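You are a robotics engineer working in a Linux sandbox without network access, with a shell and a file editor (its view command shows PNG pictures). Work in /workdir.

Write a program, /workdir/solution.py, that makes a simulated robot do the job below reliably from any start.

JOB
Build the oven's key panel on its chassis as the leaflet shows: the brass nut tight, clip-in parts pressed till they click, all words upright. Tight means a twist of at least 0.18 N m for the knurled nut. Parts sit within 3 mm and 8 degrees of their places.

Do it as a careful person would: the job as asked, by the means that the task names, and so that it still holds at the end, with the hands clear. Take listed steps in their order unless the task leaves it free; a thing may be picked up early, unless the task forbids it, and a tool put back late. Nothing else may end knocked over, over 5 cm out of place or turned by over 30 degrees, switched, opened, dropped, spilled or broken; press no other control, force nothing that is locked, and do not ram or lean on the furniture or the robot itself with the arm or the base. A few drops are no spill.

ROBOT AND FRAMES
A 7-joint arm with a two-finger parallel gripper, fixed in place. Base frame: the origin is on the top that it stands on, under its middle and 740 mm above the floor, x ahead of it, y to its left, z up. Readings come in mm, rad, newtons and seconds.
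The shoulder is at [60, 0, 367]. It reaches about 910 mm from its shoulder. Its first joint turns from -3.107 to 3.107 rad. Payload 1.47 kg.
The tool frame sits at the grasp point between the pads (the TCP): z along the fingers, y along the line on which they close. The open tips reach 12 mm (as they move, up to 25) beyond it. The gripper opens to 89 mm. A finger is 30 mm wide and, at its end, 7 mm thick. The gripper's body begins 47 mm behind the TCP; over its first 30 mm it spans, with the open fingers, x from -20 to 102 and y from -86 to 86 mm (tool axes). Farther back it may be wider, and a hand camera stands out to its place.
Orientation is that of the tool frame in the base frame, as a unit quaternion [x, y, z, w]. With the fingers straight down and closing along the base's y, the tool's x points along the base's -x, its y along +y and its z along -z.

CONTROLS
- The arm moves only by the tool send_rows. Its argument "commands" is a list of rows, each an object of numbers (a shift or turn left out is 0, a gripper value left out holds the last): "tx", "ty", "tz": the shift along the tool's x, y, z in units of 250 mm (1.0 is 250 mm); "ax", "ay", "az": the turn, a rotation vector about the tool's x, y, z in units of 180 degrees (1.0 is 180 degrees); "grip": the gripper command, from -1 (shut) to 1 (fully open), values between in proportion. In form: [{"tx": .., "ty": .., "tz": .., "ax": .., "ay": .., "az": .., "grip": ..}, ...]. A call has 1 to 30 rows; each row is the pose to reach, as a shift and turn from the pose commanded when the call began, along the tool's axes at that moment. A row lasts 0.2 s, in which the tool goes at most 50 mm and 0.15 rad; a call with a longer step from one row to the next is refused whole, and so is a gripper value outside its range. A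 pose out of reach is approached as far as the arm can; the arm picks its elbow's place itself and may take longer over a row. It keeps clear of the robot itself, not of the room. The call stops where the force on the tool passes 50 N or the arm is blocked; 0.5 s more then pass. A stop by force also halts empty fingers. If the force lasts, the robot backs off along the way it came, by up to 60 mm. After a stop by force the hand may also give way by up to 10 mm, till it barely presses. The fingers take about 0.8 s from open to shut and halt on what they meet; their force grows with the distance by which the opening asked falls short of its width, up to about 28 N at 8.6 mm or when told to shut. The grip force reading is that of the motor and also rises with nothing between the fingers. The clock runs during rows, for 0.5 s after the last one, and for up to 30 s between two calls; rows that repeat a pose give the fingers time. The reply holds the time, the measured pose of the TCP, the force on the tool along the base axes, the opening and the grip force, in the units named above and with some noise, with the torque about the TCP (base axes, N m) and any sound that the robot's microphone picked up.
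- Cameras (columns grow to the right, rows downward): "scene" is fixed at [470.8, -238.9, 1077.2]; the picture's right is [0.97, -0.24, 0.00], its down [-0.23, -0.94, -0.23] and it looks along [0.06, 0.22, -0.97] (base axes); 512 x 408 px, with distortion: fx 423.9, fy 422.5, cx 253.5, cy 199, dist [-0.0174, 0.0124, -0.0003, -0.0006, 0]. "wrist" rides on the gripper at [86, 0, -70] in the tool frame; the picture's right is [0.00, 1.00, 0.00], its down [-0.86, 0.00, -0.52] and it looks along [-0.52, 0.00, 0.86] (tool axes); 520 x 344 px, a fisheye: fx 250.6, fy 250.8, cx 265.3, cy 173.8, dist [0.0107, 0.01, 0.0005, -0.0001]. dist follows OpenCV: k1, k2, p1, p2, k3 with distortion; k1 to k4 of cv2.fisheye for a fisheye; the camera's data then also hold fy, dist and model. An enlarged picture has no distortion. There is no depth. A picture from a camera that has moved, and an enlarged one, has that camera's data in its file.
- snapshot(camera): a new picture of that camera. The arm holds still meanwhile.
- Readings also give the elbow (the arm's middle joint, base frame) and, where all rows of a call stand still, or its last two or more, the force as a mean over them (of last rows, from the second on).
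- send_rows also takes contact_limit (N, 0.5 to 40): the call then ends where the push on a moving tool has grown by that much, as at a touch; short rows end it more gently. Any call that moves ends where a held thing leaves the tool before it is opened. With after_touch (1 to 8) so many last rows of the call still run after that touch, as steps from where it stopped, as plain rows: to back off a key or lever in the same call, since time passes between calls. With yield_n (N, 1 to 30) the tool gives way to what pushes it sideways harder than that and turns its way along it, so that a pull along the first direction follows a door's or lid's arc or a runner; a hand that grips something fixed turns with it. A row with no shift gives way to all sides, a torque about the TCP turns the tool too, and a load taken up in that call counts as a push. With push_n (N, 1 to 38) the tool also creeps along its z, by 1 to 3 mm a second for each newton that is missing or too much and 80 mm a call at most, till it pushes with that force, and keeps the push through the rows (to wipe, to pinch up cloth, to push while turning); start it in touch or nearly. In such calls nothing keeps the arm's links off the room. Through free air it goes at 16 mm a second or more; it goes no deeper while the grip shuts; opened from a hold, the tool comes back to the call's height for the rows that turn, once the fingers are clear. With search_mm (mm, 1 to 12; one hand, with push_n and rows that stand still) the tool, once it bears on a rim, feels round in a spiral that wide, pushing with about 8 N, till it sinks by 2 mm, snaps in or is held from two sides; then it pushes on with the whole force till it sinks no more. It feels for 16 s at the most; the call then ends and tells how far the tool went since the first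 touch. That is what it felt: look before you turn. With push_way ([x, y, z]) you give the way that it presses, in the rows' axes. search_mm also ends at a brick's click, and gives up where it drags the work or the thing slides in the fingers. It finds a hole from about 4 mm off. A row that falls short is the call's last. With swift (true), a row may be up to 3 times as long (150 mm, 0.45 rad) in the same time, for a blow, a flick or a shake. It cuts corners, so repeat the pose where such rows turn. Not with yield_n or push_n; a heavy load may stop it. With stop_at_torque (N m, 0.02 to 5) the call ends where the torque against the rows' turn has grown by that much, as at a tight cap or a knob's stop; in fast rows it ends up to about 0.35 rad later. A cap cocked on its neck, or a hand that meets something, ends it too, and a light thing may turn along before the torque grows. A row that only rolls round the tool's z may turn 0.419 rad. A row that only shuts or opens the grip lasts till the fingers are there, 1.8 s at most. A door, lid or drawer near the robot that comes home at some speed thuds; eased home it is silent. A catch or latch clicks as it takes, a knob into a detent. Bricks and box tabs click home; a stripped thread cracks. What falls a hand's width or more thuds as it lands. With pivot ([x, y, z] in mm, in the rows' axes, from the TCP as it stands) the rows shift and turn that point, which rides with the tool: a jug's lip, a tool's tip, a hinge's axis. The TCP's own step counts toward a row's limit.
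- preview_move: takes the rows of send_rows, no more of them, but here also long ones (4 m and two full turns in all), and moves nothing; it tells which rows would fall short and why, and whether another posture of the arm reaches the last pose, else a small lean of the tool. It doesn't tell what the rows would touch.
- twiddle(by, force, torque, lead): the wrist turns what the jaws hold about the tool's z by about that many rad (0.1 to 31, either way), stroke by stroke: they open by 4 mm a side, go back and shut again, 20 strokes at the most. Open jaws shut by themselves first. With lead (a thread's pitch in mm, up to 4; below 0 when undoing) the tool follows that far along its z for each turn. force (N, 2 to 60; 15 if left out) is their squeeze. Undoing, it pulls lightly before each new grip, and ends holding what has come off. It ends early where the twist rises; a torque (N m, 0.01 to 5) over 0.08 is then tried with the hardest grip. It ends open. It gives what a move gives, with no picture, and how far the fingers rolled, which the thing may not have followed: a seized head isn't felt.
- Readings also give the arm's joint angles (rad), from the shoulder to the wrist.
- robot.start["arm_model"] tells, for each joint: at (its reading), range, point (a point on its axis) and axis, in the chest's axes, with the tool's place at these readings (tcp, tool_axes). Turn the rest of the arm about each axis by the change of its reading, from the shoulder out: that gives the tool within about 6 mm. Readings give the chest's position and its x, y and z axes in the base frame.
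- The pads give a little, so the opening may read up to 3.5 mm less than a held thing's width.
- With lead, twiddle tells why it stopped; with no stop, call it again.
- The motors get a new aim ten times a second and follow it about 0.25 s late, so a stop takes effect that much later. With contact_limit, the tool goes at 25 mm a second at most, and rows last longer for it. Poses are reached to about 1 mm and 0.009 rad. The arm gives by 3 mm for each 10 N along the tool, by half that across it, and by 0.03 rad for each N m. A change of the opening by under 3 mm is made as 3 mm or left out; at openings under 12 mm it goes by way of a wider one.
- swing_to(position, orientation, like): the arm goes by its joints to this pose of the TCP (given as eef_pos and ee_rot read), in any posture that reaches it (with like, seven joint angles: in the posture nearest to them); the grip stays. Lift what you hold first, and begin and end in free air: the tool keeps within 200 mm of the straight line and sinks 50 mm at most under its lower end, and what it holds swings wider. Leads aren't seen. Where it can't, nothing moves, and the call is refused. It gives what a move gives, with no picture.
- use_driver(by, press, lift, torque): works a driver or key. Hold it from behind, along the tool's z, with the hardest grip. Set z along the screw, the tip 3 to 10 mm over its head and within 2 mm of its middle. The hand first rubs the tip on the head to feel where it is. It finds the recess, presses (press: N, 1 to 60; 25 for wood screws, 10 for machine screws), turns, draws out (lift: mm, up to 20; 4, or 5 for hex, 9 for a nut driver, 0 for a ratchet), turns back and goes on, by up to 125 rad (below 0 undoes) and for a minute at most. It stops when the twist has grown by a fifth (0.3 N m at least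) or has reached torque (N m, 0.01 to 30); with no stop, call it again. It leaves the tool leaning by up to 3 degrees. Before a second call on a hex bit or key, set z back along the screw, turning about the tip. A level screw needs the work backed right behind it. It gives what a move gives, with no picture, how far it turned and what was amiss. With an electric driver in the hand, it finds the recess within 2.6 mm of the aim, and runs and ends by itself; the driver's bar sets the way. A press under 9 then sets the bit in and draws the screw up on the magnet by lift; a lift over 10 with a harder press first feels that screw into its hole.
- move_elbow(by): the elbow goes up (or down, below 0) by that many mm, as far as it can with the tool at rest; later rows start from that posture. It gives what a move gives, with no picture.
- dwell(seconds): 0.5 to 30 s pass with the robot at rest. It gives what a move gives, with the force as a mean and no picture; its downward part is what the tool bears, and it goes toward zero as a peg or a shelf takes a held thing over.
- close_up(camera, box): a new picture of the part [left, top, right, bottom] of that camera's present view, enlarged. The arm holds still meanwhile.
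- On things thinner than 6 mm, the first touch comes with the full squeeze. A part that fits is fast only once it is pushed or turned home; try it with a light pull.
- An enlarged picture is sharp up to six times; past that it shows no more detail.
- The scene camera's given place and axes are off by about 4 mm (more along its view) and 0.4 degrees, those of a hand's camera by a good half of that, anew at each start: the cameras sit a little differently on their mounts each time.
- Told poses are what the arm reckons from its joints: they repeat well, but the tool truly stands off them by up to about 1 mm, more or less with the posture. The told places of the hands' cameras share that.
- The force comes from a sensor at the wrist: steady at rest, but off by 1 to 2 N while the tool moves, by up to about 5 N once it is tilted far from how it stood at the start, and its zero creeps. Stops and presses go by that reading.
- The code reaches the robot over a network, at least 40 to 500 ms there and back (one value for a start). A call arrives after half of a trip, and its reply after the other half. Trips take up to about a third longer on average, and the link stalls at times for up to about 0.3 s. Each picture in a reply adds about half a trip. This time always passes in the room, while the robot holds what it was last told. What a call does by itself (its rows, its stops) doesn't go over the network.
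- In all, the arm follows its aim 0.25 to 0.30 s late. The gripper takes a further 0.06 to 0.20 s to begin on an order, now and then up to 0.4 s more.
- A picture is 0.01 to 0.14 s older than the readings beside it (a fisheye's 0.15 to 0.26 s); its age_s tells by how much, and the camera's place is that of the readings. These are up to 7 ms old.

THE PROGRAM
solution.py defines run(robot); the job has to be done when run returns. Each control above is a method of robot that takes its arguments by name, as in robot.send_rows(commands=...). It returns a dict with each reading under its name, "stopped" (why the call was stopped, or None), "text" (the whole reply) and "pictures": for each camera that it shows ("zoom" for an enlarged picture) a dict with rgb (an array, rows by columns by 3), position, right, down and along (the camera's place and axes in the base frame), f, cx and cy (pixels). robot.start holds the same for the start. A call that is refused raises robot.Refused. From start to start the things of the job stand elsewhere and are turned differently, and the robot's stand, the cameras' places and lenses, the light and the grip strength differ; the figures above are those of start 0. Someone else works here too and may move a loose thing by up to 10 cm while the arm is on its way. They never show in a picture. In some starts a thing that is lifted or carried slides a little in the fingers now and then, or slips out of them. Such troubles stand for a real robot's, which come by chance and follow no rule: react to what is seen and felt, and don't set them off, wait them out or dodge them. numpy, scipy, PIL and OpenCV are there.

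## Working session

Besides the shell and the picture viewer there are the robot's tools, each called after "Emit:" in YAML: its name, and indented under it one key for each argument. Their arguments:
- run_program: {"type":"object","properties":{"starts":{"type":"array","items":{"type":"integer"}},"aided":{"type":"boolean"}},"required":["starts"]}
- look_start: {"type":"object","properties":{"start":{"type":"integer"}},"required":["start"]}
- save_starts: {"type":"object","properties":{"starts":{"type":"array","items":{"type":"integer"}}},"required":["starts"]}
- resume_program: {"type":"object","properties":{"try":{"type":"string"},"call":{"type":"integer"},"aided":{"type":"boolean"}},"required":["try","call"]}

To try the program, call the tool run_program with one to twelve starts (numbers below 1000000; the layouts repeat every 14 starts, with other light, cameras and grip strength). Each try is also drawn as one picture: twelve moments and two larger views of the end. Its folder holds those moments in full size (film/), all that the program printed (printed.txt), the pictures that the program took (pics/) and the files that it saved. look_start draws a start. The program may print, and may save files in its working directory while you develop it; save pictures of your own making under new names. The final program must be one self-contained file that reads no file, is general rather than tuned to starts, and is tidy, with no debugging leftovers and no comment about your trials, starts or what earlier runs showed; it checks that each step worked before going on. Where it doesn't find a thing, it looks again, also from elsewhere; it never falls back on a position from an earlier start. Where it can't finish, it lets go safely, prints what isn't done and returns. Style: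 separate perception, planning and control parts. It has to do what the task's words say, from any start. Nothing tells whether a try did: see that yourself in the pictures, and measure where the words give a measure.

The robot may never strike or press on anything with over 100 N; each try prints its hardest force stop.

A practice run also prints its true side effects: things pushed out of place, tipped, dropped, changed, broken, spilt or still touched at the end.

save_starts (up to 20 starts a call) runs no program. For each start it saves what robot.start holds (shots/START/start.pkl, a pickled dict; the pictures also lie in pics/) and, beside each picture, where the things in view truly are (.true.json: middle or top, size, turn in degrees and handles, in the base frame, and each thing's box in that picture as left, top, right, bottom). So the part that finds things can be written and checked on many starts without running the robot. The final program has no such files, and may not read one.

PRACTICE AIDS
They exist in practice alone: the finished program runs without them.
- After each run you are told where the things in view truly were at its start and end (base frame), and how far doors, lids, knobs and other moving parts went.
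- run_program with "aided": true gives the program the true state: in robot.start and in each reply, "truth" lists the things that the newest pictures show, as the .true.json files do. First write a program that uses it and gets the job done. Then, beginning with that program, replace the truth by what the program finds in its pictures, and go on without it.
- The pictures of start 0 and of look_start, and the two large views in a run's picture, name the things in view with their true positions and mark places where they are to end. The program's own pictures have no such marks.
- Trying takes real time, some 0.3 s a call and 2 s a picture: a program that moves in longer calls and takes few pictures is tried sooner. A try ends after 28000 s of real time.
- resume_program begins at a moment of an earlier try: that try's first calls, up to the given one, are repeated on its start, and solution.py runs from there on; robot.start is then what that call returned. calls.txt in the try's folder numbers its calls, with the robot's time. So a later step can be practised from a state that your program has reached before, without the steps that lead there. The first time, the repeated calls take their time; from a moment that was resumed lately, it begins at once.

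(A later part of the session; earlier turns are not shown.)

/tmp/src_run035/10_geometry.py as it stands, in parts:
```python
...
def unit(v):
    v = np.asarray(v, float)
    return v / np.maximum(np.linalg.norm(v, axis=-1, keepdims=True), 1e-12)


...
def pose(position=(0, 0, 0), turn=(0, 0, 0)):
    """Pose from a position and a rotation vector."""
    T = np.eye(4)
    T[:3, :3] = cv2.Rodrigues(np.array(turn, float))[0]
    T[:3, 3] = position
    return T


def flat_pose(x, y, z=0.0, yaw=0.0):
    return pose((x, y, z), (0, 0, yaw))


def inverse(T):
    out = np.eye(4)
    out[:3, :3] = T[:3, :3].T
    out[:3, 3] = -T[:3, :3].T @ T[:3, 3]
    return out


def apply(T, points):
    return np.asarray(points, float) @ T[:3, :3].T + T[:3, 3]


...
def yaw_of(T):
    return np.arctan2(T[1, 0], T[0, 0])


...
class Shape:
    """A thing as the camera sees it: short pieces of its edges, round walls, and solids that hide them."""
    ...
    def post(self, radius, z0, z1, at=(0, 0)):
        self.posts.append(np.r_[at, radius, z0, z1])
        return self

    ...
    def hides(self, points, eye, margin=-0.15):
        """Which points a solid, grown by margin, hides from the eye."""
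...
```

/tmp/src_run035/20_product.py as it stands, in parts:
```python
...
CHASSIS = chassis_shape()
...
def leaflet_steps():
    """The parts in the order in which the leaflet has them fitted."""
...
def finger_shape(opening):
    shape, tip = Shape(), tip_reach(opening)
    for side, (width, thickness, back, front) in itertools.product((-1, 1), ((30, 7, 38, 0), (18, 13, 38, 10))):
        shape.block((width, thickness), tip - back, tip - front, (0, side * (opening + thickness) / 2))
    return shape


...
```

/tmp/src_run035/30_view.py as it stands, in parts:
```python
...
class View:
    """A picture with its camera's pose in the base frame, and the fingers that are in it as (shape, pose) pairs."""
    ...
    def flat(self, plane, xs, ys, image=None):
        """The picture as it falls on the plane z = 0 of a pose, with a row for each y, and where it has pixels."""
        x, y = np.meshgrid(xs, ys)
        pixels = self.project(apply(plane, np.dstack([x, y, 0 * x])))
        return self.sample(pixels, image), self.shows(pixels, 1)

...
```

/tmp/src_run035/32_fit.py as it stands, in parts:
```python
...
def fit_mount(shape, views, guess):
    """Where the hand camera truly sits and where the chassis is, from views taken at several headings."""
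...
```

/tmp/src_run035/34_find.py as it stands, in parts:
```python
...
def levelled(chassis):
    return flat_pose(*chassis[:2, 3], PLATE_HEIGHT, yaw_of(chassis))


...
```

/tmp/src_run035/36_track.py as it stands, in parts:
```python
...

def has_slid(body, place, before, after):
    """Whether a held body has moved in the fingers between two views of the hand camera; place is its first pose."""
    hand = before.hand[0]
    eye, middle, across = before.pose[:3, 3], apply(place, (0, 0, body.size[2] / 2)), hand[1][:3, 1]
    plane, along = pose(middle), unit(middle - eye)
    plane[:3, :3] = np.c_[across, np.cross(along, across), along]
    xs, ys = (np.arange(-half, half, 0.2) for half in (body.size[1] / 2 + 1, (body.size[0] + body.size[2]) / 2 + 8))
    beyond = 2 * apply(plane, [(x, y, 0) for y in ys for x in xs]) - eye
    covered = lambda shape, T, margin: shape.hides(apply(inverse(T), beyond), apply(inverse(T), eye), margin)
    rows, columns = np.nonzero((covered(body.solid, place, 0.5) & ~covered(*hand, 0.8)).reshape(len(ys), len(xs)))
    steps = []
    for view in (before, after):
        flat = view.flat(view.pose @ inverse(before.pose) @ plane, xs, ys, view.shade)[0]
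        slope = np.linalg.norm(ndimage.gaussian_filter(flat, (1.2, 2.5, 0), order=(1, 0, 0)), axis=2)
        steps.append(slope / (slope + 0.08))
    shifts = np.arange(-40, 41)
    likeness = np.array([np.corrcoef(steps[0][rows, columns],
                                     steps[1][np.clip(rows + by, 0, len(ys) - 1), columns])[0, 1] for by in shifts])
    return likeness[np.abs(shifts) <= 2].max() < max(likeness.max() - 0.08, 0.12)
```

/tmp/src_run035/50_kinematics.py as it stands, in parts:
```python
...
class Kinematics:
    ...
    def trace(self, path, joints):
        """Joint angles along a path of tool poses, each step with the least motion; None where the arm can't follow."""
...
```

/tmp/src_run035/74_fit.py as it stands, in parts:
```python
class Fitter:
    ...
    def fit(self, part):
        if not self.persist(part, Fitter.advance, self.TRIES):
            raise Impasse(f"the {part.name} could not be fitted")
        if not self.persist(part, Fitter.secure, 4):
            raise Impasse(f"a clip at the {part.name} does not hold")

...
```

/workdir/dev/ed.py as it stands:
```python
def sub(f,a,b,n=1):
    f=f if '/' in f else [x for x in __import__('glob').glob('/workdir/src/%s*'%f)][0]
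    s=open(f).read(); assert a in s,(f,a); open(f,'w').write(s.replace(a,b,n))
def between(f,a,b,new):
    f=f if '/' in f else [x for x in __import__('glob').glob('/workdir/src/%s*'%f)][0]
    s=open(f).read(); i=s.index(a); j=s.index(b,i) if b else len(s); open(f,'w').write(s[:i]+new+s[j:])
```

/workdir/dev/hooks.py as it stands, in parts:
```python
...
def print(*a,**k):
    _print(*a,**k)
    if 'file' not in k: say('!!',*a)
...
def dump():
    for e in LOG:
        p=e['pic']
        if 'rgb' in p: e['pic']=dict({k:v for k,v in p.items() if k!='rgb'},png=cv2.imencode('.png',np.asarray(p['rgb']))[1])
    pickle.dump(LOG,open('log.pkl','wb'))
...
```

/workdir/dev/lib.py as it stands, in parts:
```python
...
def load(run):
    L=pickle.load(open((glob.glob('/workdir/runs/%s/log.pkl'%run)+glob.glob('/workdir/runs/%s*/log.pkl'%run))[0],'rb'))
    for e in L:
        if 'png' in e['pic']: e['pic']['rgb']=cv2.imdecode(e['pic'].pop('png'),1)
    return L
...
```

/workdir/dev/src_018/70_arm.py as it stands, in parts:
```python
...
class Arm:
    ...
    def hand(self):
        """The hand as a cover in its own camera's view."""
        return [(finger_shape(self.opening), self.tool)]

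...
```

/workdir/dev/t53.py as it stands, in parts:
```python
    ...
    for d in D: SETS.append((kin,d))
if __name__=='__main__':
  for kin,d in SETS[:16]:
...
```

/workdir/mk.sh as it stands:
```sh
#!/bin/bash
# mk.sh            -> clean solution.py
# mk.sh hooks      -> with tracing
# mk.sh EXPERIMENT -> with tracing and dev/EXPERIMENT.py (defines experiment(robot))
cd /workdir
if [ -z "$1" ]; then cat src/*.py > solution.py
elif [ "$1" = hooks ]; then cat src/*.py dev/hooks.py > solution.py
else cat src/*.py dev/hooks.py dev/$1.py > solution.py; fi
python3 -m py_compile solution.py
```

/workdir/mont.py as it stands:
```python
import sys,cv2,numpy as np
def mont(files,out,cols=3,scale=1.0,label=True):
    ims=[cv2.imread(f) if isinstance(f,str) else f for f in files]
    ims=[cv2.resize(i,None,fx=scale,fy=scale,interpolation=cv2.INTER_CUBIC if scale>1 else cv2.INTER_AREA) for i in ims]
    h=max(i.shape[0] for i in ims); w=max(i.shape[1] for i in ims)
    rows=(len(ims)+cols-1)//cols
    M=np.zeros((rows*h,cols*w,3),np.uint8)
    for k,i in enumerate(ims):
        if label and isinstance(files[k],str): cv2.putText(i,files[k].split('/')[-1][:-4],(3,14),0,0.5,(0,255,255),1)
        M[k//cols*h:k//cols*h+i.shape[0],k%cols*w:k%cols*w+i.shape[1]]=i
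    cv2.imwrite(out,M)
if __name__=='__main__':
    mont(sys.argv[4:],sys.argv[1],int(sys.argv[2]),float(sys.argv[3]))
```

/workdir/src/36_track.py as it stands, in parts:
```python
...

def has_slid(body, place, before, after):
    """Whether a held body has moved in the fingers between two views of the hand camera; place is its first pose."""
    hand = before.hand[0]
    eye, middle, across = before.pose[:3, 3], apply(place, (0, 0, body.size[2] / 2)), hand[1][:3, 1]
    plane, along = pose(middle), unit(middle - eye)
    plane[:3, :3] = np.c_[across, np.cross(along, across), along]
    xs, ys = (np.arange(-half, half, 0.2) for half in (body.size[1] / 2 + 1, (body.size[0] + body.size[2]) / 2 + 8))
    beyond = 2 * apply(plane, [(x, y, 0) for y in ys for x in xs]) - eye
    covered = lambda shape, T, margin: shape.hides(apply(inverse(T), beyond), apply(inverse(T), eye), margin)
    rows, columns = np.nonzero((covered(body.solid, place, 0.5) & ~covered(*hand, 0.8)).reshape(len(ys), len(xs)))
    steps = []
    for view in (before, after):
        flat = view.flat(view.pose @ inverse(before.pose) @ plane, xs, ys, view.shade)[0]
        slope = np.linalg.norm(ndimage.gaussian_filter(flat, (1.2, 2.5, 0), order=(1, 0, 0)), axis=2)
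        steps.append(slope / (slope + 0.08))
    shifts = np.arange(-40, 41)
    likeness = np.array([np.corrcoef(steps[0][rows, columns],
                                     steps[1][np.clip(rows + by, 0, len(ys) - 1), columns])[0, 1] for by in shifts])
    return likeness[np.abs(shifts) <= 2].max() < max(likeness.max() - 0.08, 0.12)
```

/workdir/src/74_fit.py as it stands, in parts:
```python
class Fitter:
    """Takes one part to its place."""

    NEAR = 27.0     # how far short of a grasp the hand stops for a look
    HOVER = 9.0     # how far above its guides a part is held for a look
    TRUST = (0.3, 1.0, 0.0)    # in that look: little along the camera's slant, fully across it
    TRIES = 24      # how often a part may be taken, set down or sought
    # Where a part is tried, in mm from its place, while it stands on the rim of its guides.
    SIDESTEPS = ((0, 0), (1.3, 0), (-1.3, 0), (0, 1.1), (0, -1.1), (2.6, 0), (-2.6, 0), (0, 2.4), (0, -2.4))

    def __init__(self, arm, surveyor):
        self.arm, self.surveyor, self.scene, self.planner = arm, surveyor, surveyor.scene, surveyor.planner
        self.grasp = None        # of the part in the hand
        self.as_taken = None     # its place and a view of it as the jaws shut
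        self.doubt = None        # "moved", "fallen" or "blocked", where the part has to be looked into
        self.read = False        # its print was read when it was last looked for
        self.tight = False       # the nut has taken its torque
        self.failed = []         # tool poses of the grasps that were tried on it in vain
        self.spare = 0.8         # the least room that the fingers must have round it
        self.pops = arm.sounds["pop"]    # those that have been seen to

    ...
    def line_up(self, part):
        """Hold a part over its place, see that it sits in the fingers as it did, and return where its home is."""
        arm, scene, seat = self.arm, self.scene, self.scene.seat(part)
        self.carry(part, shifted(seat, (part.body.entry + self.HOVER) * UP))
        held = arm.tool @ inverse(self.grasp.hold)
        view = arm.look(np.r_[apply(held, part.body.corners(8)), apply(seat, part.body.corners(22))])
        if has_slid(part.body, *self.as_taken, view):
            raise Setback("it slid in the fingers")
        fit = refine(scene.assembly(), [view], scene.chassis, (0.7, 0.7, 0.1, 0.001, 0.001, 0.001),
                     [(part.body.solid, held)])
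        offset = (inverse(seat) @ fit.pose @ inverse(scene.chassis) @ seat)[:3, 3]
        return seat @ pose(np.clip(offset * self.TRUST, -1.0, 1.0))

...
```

```bash
cd /workdir && export OMP_NUM_THREADS=1 && cat > dev/t65.py <<'E'
# dataset of has_slid pairs -> /tmp/pairs.pkl
exec(open('/workdir/dev/lib.py').read())
import json,os
P={p.name:p for p in leaflet_steps()}; out=[]
for d in sorted(glob.glob('runs/02[3459]_*')+glob.glob('runs/03[023]_*')):
    if not os.path.exists(d+'/log.pkl'): continue
    L=pickle.load(open(d+'/log.pkl','rb')); T=open(d+'/trace.txt').read().split('\n'); at=None; first=None
    for k,l in enumerate(T):
        m=re.match(r'  sight .* at \[(.*)\]',l)
        if m: at=np.array(m.group(1).split(),float)
        m=re.match(r' *\d+ close_up #(\d+) \S*(close_on|line_up) (.*)',l)
        if not m: continue
        e=L[int(m.group(1))]
        if m.group(2)=='close_on': first=(e,at); continue
        a,at0=first; tool=a['tool']; part=P[m.group(3)]
        x=unit(tool[:3,0]*(1,1,0)); pos=tool[:3,3]*(1,1,0)+x*((at0-tool[:3,3])@x)
        touch=next((q for q in T[k:k+12] if '>> touch' in q),'')
        out.append(dict(run=d[5:],name=part.name,place=flat_pose(*pos,yaw_of(tool)),a=a,b=e,slid='SLID' in T[k+1],touch=touch))
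d='runs/035_start115/pics/'
def pic(n):
    p=json.load(open(d+n+'.json')); p['rgb']=cv2.imread(d+n+'.png')[...,::-1].copy(); return p
start=pickle.load(open('runs/033_start101/state0.pkl','rb'))['start']
t0=pose(start['eef_pos'],Rotation.from_quat(start['ee_rot']).as_rotvec()); mount=inverse(t0)@View(pic('000_wrist')).told
print(mount[:3,3], (inverse(t0)@View(start['pictures']['wrist']).told)[:3,3])
views=[View(pic('%03d_zoom'%n)) for n in (9,12,16,20,23)]
for v in views: v.hand=[(finger_shape(88.8),v.told@inverse(mount))]
ch=flat_pose(450,113.4,24); corr,fit=fit_mount(CHASSIS,views,levelled(fit_mount(CHASSIS,views,ch)[1].pose)); print(corr[:3,3],fit.score)
for a,b in ((205,208),(220,223),(235,239),(251,254),(266,269),(281,284),(296,299),(311,314),(326,329),(341,344),(356,359),(384,387)):
    es=[]
    for n in (a,b):
        p=pic('%03d_zoom'%n); tool=View(p).told@inverse(mount); p['png']=cv2.imencode('.png',p.pop('rgb'))[1]; es.append(dict(pic=p,tool=tool,o=10.6,corr=corr))
    tool=es[0]['tool']; out.append(dict(run='035_start115',name='left spring',place=flat_pose(*tool[:2,3],0,yaw_of(tool)),a=es[0],b=es[1],slid=a<350,touch=''))
pickle.dump(out,open('/tmp/pairs.pkl','wb')); print(len(out),sum(e['slid'] for e in out))
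E
python3 dev/t65.py
```

```text
[248.1 -75.9  -6.9] [ 86.2   0.  -71.2]
[1.03 2.04 0.54] 0.7419668582270867
1210 28
```

Emit:
save_starts:
  starts: [115,107]

```text
shots/115: start.pkl, pics/000_scene.true.json, pics/000_wrist.true.json
shots/107: start.pkl, pics/000_scene.true.json, pics/000_wrist.true.json
```

```bash
cd /workdir && export OMP_NUM_THREADS=1 && sed -i "s#start=pickle.load(open('runs/033_start101/state0.pkl','rb'))\['start'\]#start=pickle.load(open('shots/115/start.pkl','rb'))#" dev/t65.py && python3 dev/t65.py && cat > dev/t66.py <<'E'
exec(open('/workdir/dev/lib.py').read())
import inspect
P={p.name:p for p in leaflet_steps()}; D=pickle.load(open('/tmp/pairs.pkl','rb'))
def V(e):
    p=dict(e['pic']); p['rgb']=cv2.imdecode(p.pop('png'),1); return View(p,e['corr'],[(finger_shape(e['o']),e['tool'])])
src=open('/workdir/src/36_track.py').read()
exec(re.sub(r'    return likeness.*','    return likeness',src[src.index('def has_slid'):]).replace('def has_slid','def curve'))
if __name__=='__main__':
  for i,e in enumerate(D):
    c=curve(P[e['name']].body,e['place'],V(e['a']),V(e['b'])); z=c[38:43].max()
    if e['slid'] or c.max()-z>0.0 or z<0.25 or '115' in e['run']:
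        print(i,e['run'],e['name'],'SLID' if e['slid'] else '    ','zero %.2f best %.2f at %.1f'%(z,c.max(),(c.argmax()-40)*0.2),e['touch'][10:36])
E
python3 dev/t66.py
```

```text
[ 85.8    0.06 -70.9 ] [ 85.8    0.06 -70.9 ]
[1.05 2.03 0.54] 0.7523077431043446
1210 28
23 023_start57 left spring      zero 0.20 best 0.24 at -4.8  [0.33 0.15 0.06] [-0.2  0
57 023_start59 beeper SLID zero 0.52 best 0.67 at -0.8  [-70.4  150.28 -23.1 ] [-
62 023_start59 left spring      zero 0.25 best 0.30 at -5.2  [-0.37 -0.64  0.24] [-0.2
119 023_start62 left spring      zero 0.22 best 0.22 at 0.0  [ 0.14 -0.44  8.28] [0.  
157 023_start64 left spring      zero 0.23 best 0.27 at -1.8  [ 0.32 -0.3   0.13] [ 0. 
214 023_start68 left spring SLID zero 0.10 best 0.27 at -5.2  [-92.99 159.18 -25.21] [-
215 023_start68 left spring      zero 0.22 best 0.25 at -5.6  [ 0.65 -0.25  0.1 ] [ 0.2
227 023_start68 STOP key SLID zero 0.41 best 0.77 at -1.2  [-95.19 156.55 -22.35] [0
254 024_start70 left spring      zero 0.24 best 0.24 at 0.0  [-0.02 -0.01  0.1 ] [-0.4
271 024_start71 display board SLID zero 0.39 best 0.83 at -1.2  [-134.62   33.46  -22.48]
272 024_start71 display board SLID zero 0.24 best 0.80 at -1.6  [-134.97   33.5   -21.84]
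275 024_start71 left spring      zero 0.26 best 0.26 at 0.8  [ 0.16 -0.4  -0.26] [0.  
297 024_start72 key frame SLID zero 0.16 best 0.50 at -3.6  [180.16  -3.48 -18.5 ] [-
333 024_start74 left spring      zero 0.28 best 0.29 at -5.0  [ 0.13 -0.47  0.32] [0.1 
367 024_start76 left spring      zero 0.21 best 0.27 at -5.2  [ 0.07 -0.38 -0.19] [ 0.5
386 024_start77 left spring SLID zero 0.26 best 0.39 at -5.8  [ -1.56 -50.32 -23.73] [ 
388 024_start77 right spring      zero 0.23 best 0.27 at -1.8  [ 0.28 -0.4   0.04] [-0.3
445 024_start81 right spring SLID zero 0.26 best 0.41 at 3.4  [ 93.12 -50.69 -23.56] [0
446 024_start81 right spring SLID zero 0.25 best 0.42 at 3.2  [ 92.66 -50.26 -24.06] [-
522 025_start84 left spring      zero 0.25 best 0.27 at -1.0  [ 0.17  0.83 -0.68] [0.4 
554 025_start85 OPEN key SLID zero 0.31 best 0.68 at -1.8  [135.64 -35.27 -21.43] [0
578 025_start87 display board SLID zero 0.19 best 0.75 at -2.0 
581 025_start87 left spring      zero 0.23 best 0.23 at 0.0  [-0.21  0.28  0.23] [0.1 
690 025_start92 timer knob      zero 0.55 best 0.59 at -0.6  [0.35 0.12 1.57] [0.1 0.2
711 029_start13 switch board SLID zero 0.04 best 0.67 at -2.6  [-134.74 -184.04  -20.31]
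735 029_start4 switch board SLID zero 0.18 best 0.83 at -2.2  [134.68 -19.01 -20.92] [ 
743 029_start4 key frame SLID zero 0.18 best 0.55 at -2.8  [-149.96  101.59  -20.32]
752 029_start4 START key SLID zero 0.52 best 0.80 at -1.2  [ 95.12  -8.93 -22.38] [0
761 029_start52 left spring      zero 0.25 best 0.25 at -0.2  [ 0.32 -0.06  0.37] [-0.2
799 030_start1 left spring      zero 0.23 best 0.27 at -5.6  [ 0.35 -0.16 -0.08] [-0.4
913 032_start24 left spring      zero 0.25 best 0.27 at 4.0  [ 0.43 -0.36  7.92] [-0.1
989 033_start101 left spring SLID zero 0.20 best 0.30 at -5.2  [133.47   9.3  -24.03] [0
1060 033_start104 OPEN key SLID zero 0.29 best 0.63 at -1.6  [-134.84  219.29  -21.92]
1107 033_start95 knurled nut SLID zero 0.11 best 0.76 at -1.8  [135.5  -19.54 -29.17] [ 
1198 035_start115 left spring SLID zero 0.17 best 0.27 at -5.2 
1199 035_start115 left spring SLID zero 0.15 best 0.31 at -6.8 
1200 035_start115 left spring SLID zero 0.16 best 0.26 at -5.0 
1201 035_start115 left spring SLID zero 0.18 best 0.29 at -5.2 
1202 035_start115 left spring SLID zero 0.17 best 0.28 at -5.0 
1203 035_start115 left spring SLID zero 0.19 best 0.31 at -4.8 
1204 035_start115 left spring SLID zero 0.12 best 0.28 at -6.4 
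1205 035_start115 left spring SLID zero 0.15 best 0.24 at -6.6 
1206 035_start115 left spring SLID zero 0.15 best 0.28 at -5.0 
1207 035_start115 left spring SLID zero 0.18 best 0.26 at -5.0 
1208 035_start115 left spring      zero 0.22 best 0.22 at -5.0 
1209 035_start115 left spring      zero 0.24 best 0.24 at 0.0 
```

```bash
cd /workdir && export OMP_NUM_THREADS=1 && cat > dev/t67.py <<'E'
__name__='x'; exec(open('/workdir/dev/t66.py').read())
C=[curve(P[e['name']].body,e['place'],V(e['a']),V(e['b'])) for e in D]; pickle.dump(C,open('/tmp/curves.pkl','wb'))
G={}
for e,c in zip(D,C):
    if e['slid'] and 'spring' not in e['name']: continue
    z=c[38:43].max(); far=np.r_[c[:35],c[46:]].max()
    G.setdefault(e['name'],[]).append((z,far))
for k,v in G.items():
    v=np.array(v); print('%-14s n %3d zero min %.2f p5 %.2f med %.2f | other peak max %.2f, lead max %.2f'%(k,len(v),v[:,0].min(),np.percentile(v[:,0],5),np.median(v[:,0]),v[:,1].max(),(v[:,1]-v[:,0]).max()))
E
python3 dev/t67.py
```

```text
beeper         n  63 zero min 0.58 p5 0.64 med 0.71 | other peak max 0.41, lead max -0.26
switch board   n  63 zero min 0.47 p5 0.53 med 0.68 | other peak max 0.35, lead max -0.25
display board  n  63 zero min 0.64 p5 0.74 med 0.80 | other peak max 0.32, lead max -0.40
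scale ring     n  74 zero min 0.62 p5 0.62 med 0.82 | other peak max 0.38, lead max -0.36
left spring    n  76 zero min 0.10 p5 0.15 med 0.29 | other peak max 0.39, lead max 0.17
right spring   n  63 zero min 0.23 p5 0.27 med 0.39 | other peak max 0.42, lead max 0.17
knurled nut    n  62 zero min 0.58 p5 0.62 med 0.77 | other peak max 0.31, lead max -0.36
key frame      n  62 zero min 0.40 p5 0.48 med 0.59 | other peak max 0.42, lead max -0.24
display cover  n  61 zero min 0.39 p5 0.43 med 0.55 | other peak max 0.35, lead max -0.25
blue cap       n  61 zero min 0.68 p5 0.69 med 0.77 | other peak max 0.28, lead max -0.43
orange cap     n  61 zero min 0.56 p5 0.61 med 0.73 | other peak max 0.41, lead max -0.28
yellow cap     n  61 zero min 0.56 p5 0.60 med 0.75 | other peak max 0.35, lead max -0.30
white cap      n  61 zero min 0.49 p5 0.51 med 0.59 | other peak max 0.28, lead max -0.22
purple cap     n  61 zero min 0.55 p5 0.68 med 0.75 | other peak max 0.39, lead max -0.30
black cap      n  61 zero min 0.66 p5 0.71 med 0.78 | other peak max 0.33, lead max -0.44
START key      n  61 zero min 0.74 p5 0.76 med 0.84 | other peak max 0.45, lead max -0.36
STOP key       n  61 zero min 0.75 p5 0.78 med 0.83 | other peak max 0.43, lead max -0.37
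OPEN key       n  61 zero min 0.56 p5 0.64 med 0.77 | other peak max 0.46, lead max -0.35
timer knob     n  61 zero min 0.43 p5 0.49 med 0.64 | other peak max 0.40, lead max -0.15
```

```bash
cd /workdir && export OMP_NUM_THREADS=1 && cat > dev/t68.py <<'E'
__name__='x'; exec(open('/workdir/dev/t66.py').read())
S=[e for e in D if 'spring' in e['name']]; body=P['left spring'].body
def flats(e):
    before,after,place=V(e['a']),V(e['b']),e['place']; hand=before.hand[0]
    eye, middle, across = before.pose[:3, 3], apply(place, (0, 0, body.size[2] / 2)), hand[1][:3, 1]
    plane, along = pose(middle), unit(middle - eye)
    plane[:3, :3] = np.c_[across, np.cross(along, across), along]
    xs, ys = (np.arange(-half, half, 0.2) for half in (body.size[1] / 2 + 1, (body.size[0] + body.size[2]) / 2 + 8))
    beyond = 2 * apply(plane, [(x, y, 0) for y in ys for x in xs]) - eye
    covered = lambda shape, T, margin: shape.hides(apply(inverse(T), beyond), apply(inverse(T), eye), margin).reshape(len(ys), len(xs))
    free=~covered(*hand,0.8)
    M=dict(all=covered(body.solid,place,0.5)&free, top=covered(Shape().post(5.5,13,14),place,0.5)&free)
    return [v.flat(v.pose @ inverse(before.pose) @ plane, xs, ys, v.shade)[0] for v in (before,after)],M
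F=[flats(e) for e in S]
ims=[]
for k in list(range(0,len(S),12))+[len(S)-12,len(S)-5]:
    (a,b),M=F[k]; ims.append(np.hstack([np.clip(x**2-12,0,255).astype('u1')[...,::-1] for x in (a,b)]))
mont(ims,'v/a.png',7,1.5)
def run(feat,mask,name):
    R=[]
    for (a,b),M in F:
        s=[feat(a),feat(b)]; r,c=np.nonzero(M[mask])
        L=np.array([np.corrcoef(s[0][r,c],s[1][np.clip(r+by,0,len(a)-1),c])[0,1] for by in range(-40,41)])
        R.append((L[38:43].max(),np.r_[L[:35],L[46:]].max()))
    R=np.array(R); lead=R[:,1]-R[:,0]; print(name,mask,'zero min %.2f p5 %.2f med %.2f lead max %.2f p90 %.2f med %.2f'%(R[:,0].min(),np.percentile(R[:,0],5),np.median(R[:,0]),lead.max(),np.percentile(lead,90),np.median(lead)))
def edge(f,k=0.08):
    s=np.linalg.norm(ndimage.gaussian_filter(f,(1.2,2.5,0),order=(1,0,0)),axis=2); return s/(s+k)
def ridge(f):
    s=-ndimage.gaussian_filter(f.mean(2),(1.8,2.5),order=(2,0)); return s/(np.abs(s)+0.05)
def lap(f):
    s=-ndimage.gaussian_laplace(f.mean(2),1.8); return s/(np.abs(s)+0.05)
for m in('all','top'):
    run(edge,m,'edge'); run(lambda f:edge(f,0.3),m,'edge.3'); run(ridge,m,'ridge'); run(lap,m,'lap'); run(lambda f:ndimage.gaussian_filter(edge(f),3),m,'env')
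E
python3 dev/t68.py
```

```text
edge all zero min 0.10 p5 0.17 med 0.34 lead max 0.17 p90 0.08 med -0.10
edge.3 all zero min 0.12 p5 0.23 med 0.40 lead max 0.17 p90 0.02 med -0.12
ridge all zero min 0.18 p5 0.45 med 0.60 lead max 0.13 p90 -0.15 med -0.27
lap all zero min 0.22 p5 0.45 med 0.59 lead max 0.09 p90 -0.19 med -0.31
env all zero min 0.36 p5 0.45 med 0.64 lead max 0.40 p90 0.13 med -0.03
edge top zero min 0.11 p5 0.17 med 0.35 lead max 0.33 p90 0.09 med -0.13
edge.3 top zero min 0.14 p5 0.21 med 0.40 lead max 0.22 p90 0.02 med -0.16
ridge top zero min 0.14 p5 0.28 med 0.57 lead max 0.21 p90 -0.04 med -0.22
lap top zero min 0.22 p5 0.32 med 0.57 lead max 0.23 p90 -0.11 med -0.28
env top zero min 0.08 p5 0.33 med 0.68 lead max 0.79 p90 0.23 med -0.07
```

View /workdir/v/a.png

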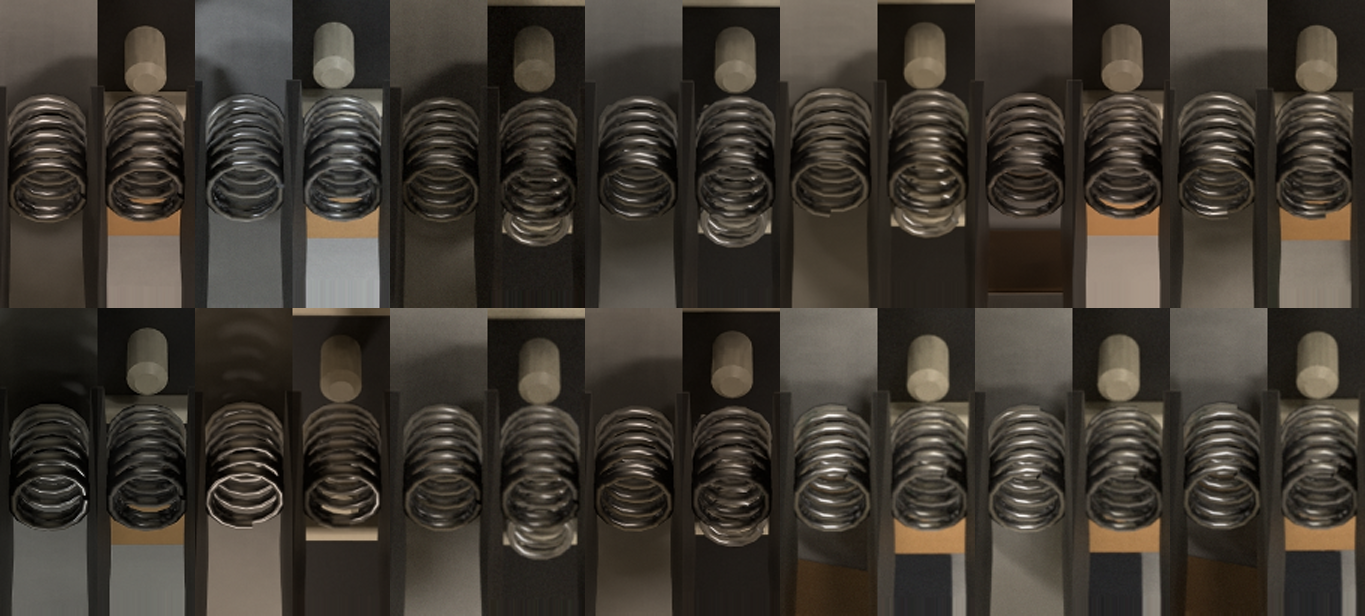

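```bash
cd /workdir && export OMP_NUM_THREADS=1 && cat > dev/t69.py <<'E'
exec(open('/workdir/dev/t68.py').read().split("for m in('all'")[0])
R=[]
for e,((a,b),M) in zip(S,F):
    s=[lap(a),lap(b)]; r,c=np.nonzero(M['all'])
    L=np.array([np.corrcoef(s[0][r,c],s[1][np.clip(r+by,0,len(a)-1),c])[0,1] for by in range(-40,41)])
    R.append((L[38:43].max(),L.max(),(L.argmax()-40)*.2))
ims=[]
for k in np.argsort([r[0] for r in R])[:7]:
    print(S[k]['run'],S[k]['name'],np.round(R[k],2),S[k]['touch']); ims.append(np.hstack([np.clip(x**2-12,0,255).astype('u1')[...,::-1] for x in F[k][0]]))
mont(ims,'v/a.png',7,1.5)
E
python3 dev/t69.py
```

```text
023_start68 left spring [0.22 0.31 1.2 ]   >> touch [-92.99 159.18 -25.21] [-0.1 -0.2  0.4] []
029_start52 left spring [ 0.37  0.37 -0.2 ]   >> touch [ 0.32 -0.06  0.37] [-0.2  0.1  0.4] []
033_start108 left spring [0.38 0.38 0.  ]   >> touch [ 0.6  -0.19  0.08] [-0.2  0.1  0.3] []
035_start115 left spring [0.39 0.39 0.  ] 
032_start25 left spring [0.41 0.41 0.  ]   >> touch [-0.56 -0.02  0.3 ] [-0.8 -0.1  0.2] []
035_start115 left spring [0.44 0.44 0.  ] 
023_start67 left spring [0.45 0.45 0.  ]   >> touch [ 0.22 -0.34 -0.16] [0.  0.1 0.1] []
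```

View /workdir/v/a.png

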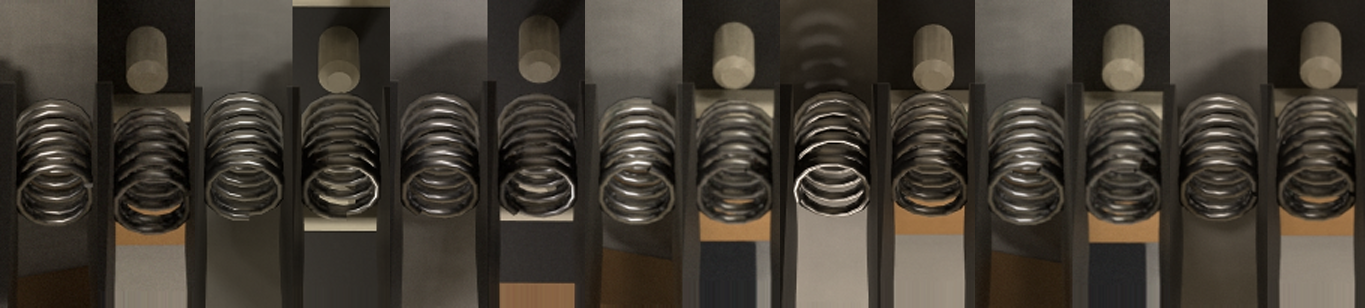

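```bash
cd /workdir && export OMP_NUM_THREADS=1 && python3 - <<'E'
exec(open('dev/ed.py').read())
sub('36','''def has_slid(''','''def traits(body, image):
    """What a picture of a body keeps in another light: its edges, or the ridges of a spring's wire."""
    if body.coiled:
        ridge = -ndimage.gaussian_laplace(image.mean(2), 1.8)
        return ridge / (np.abs(ridge) + 0.05)
    slope = np.linalg.norm(ndimage.gaussian_filter(image, (1.2, 2.5, 0), order=(1, 0, 0)), axis=2)
    return slope / (slope + 0.08)


def has_slid(''')
between('36','    steps = []\n','    return likeness','''    first, second = (traits(body, view.flat(view.pose @ inverse(before.pose) @ plane, xs, ys, view.shade)[0])
                     for view in (before, after))
    shifts = np.arange(-40, 41)
    likeness = np.array([np.corrcoef(first[rows, columns], second[np.clip(rows + by, 0, len(ys) - 1), columns])[0, 1]
                         for by in shifts])
''')
sub('74','''    TRIES = 24      # how often a part may be taken, set down or sought
''','''    TRIES = 24      # how often a part may be taken, set down or sought
    SLIDES = 4      # how often it is taken anew because it seems to have slid; after that it is fitted by touch
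''')
sub('74','''        self.doubt = None ''','''        self.slides = 0          # how often it seemed to have slid
        self.doubt = None ''')
sub('74','''        if has_slid(part.body, *self.as_taken, view):
''','''        if self.slides < self.SLIDES and has_slid(part.body, *self.as_taken, view):
            self.slides += 1
''')
E
cat > dev/t70.py <<'E'
__name__='x'; exec(open('/workdir/dev/t66.py').read())
for e in D:
    r=has_slid(P[e['name']].body,e['place'],V(e['a']),V(e['b']))
    if r!=e['slid'] or (r and 'spring' in e['name']): print(e['run'],e['name'],e['slid'],'->',r)
E
python3 dev/t70.py | uniq -c; for s in 109 114 115; do python3 - $s <<'E'
import sys,glob,json,numpy as np
s=sys.argv[1]; L=[l.split() for l in open('/workdir/runs/035_start%s/calls.txt'%s)]
names=sorted(glob.glob('/workdir/runs/035_start%s/pics/*.png'%s))[2:]; calls=[i for i,l in enumerate(L) if l[3] in('close_up','snapshot')]
print(s,len(names),len(calls),[n.split('/')[-1][:3] for n,i in zip(names,calls) if L[i-1][3]=='dwell' and i>60])
E
done
```

```text
      1 023_start68 left spring True -> True
      1 024_start77 left spring True -> False
      2 024_start81 right spring True -> False
      1 033_start101 left spring True -> False
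     10 035_start115 left spring True -> False
109 109 109 ['387', '390', '394', '398']
114 107 107 ['129', '133', '136', '139']
115 133 133 ['517', '520', '523', '526']
```

```bash
cd /workdir && python3 - <<'E'
import glob
from mont import mont
fs=[]
for s,n in ((109,'387'),(114,'129'),(115,'517')):
    names=sorted(glob.glob('runs/035_start%d/pics/*.png'%s)); i=[k for k,x in enumerate(names) if x.split('/')[-1][:3]==n][0]
    fs+=[names[i-1],names[i],names[i+2],names[i+4]]
mont(fs,'v/a.png',4,0.62)
E
```

```text
(no output)
```

View /workdir/v/a.png

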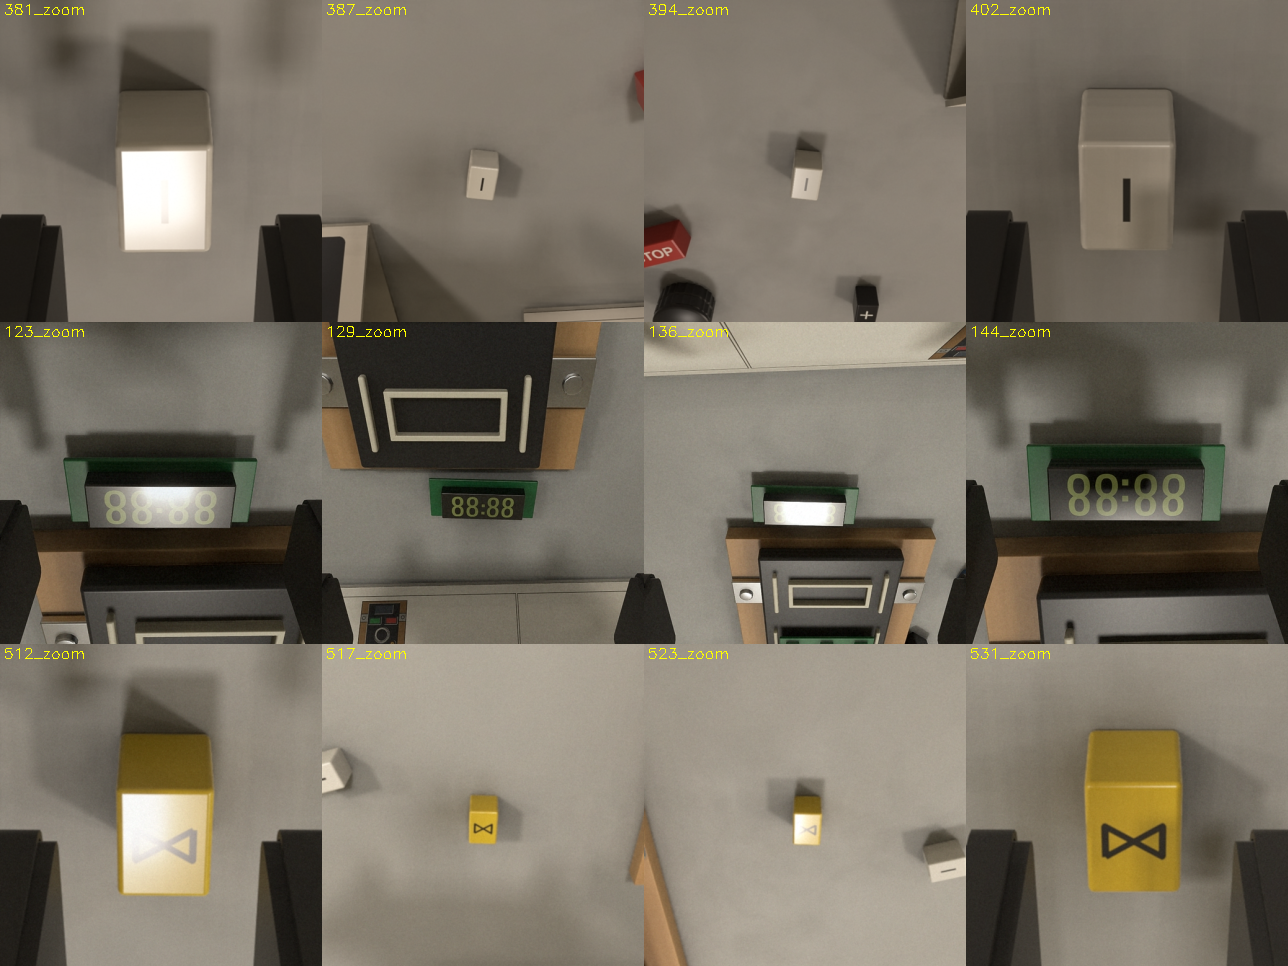

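```bash
cd /workdir && awk 'length>120{print FILENAME": "FNR}' src/*.py; ./mk.sh && rm -rf /tmp/src_run036 && cp -r src /tmp/src_run036
```

```text
(no output)
```

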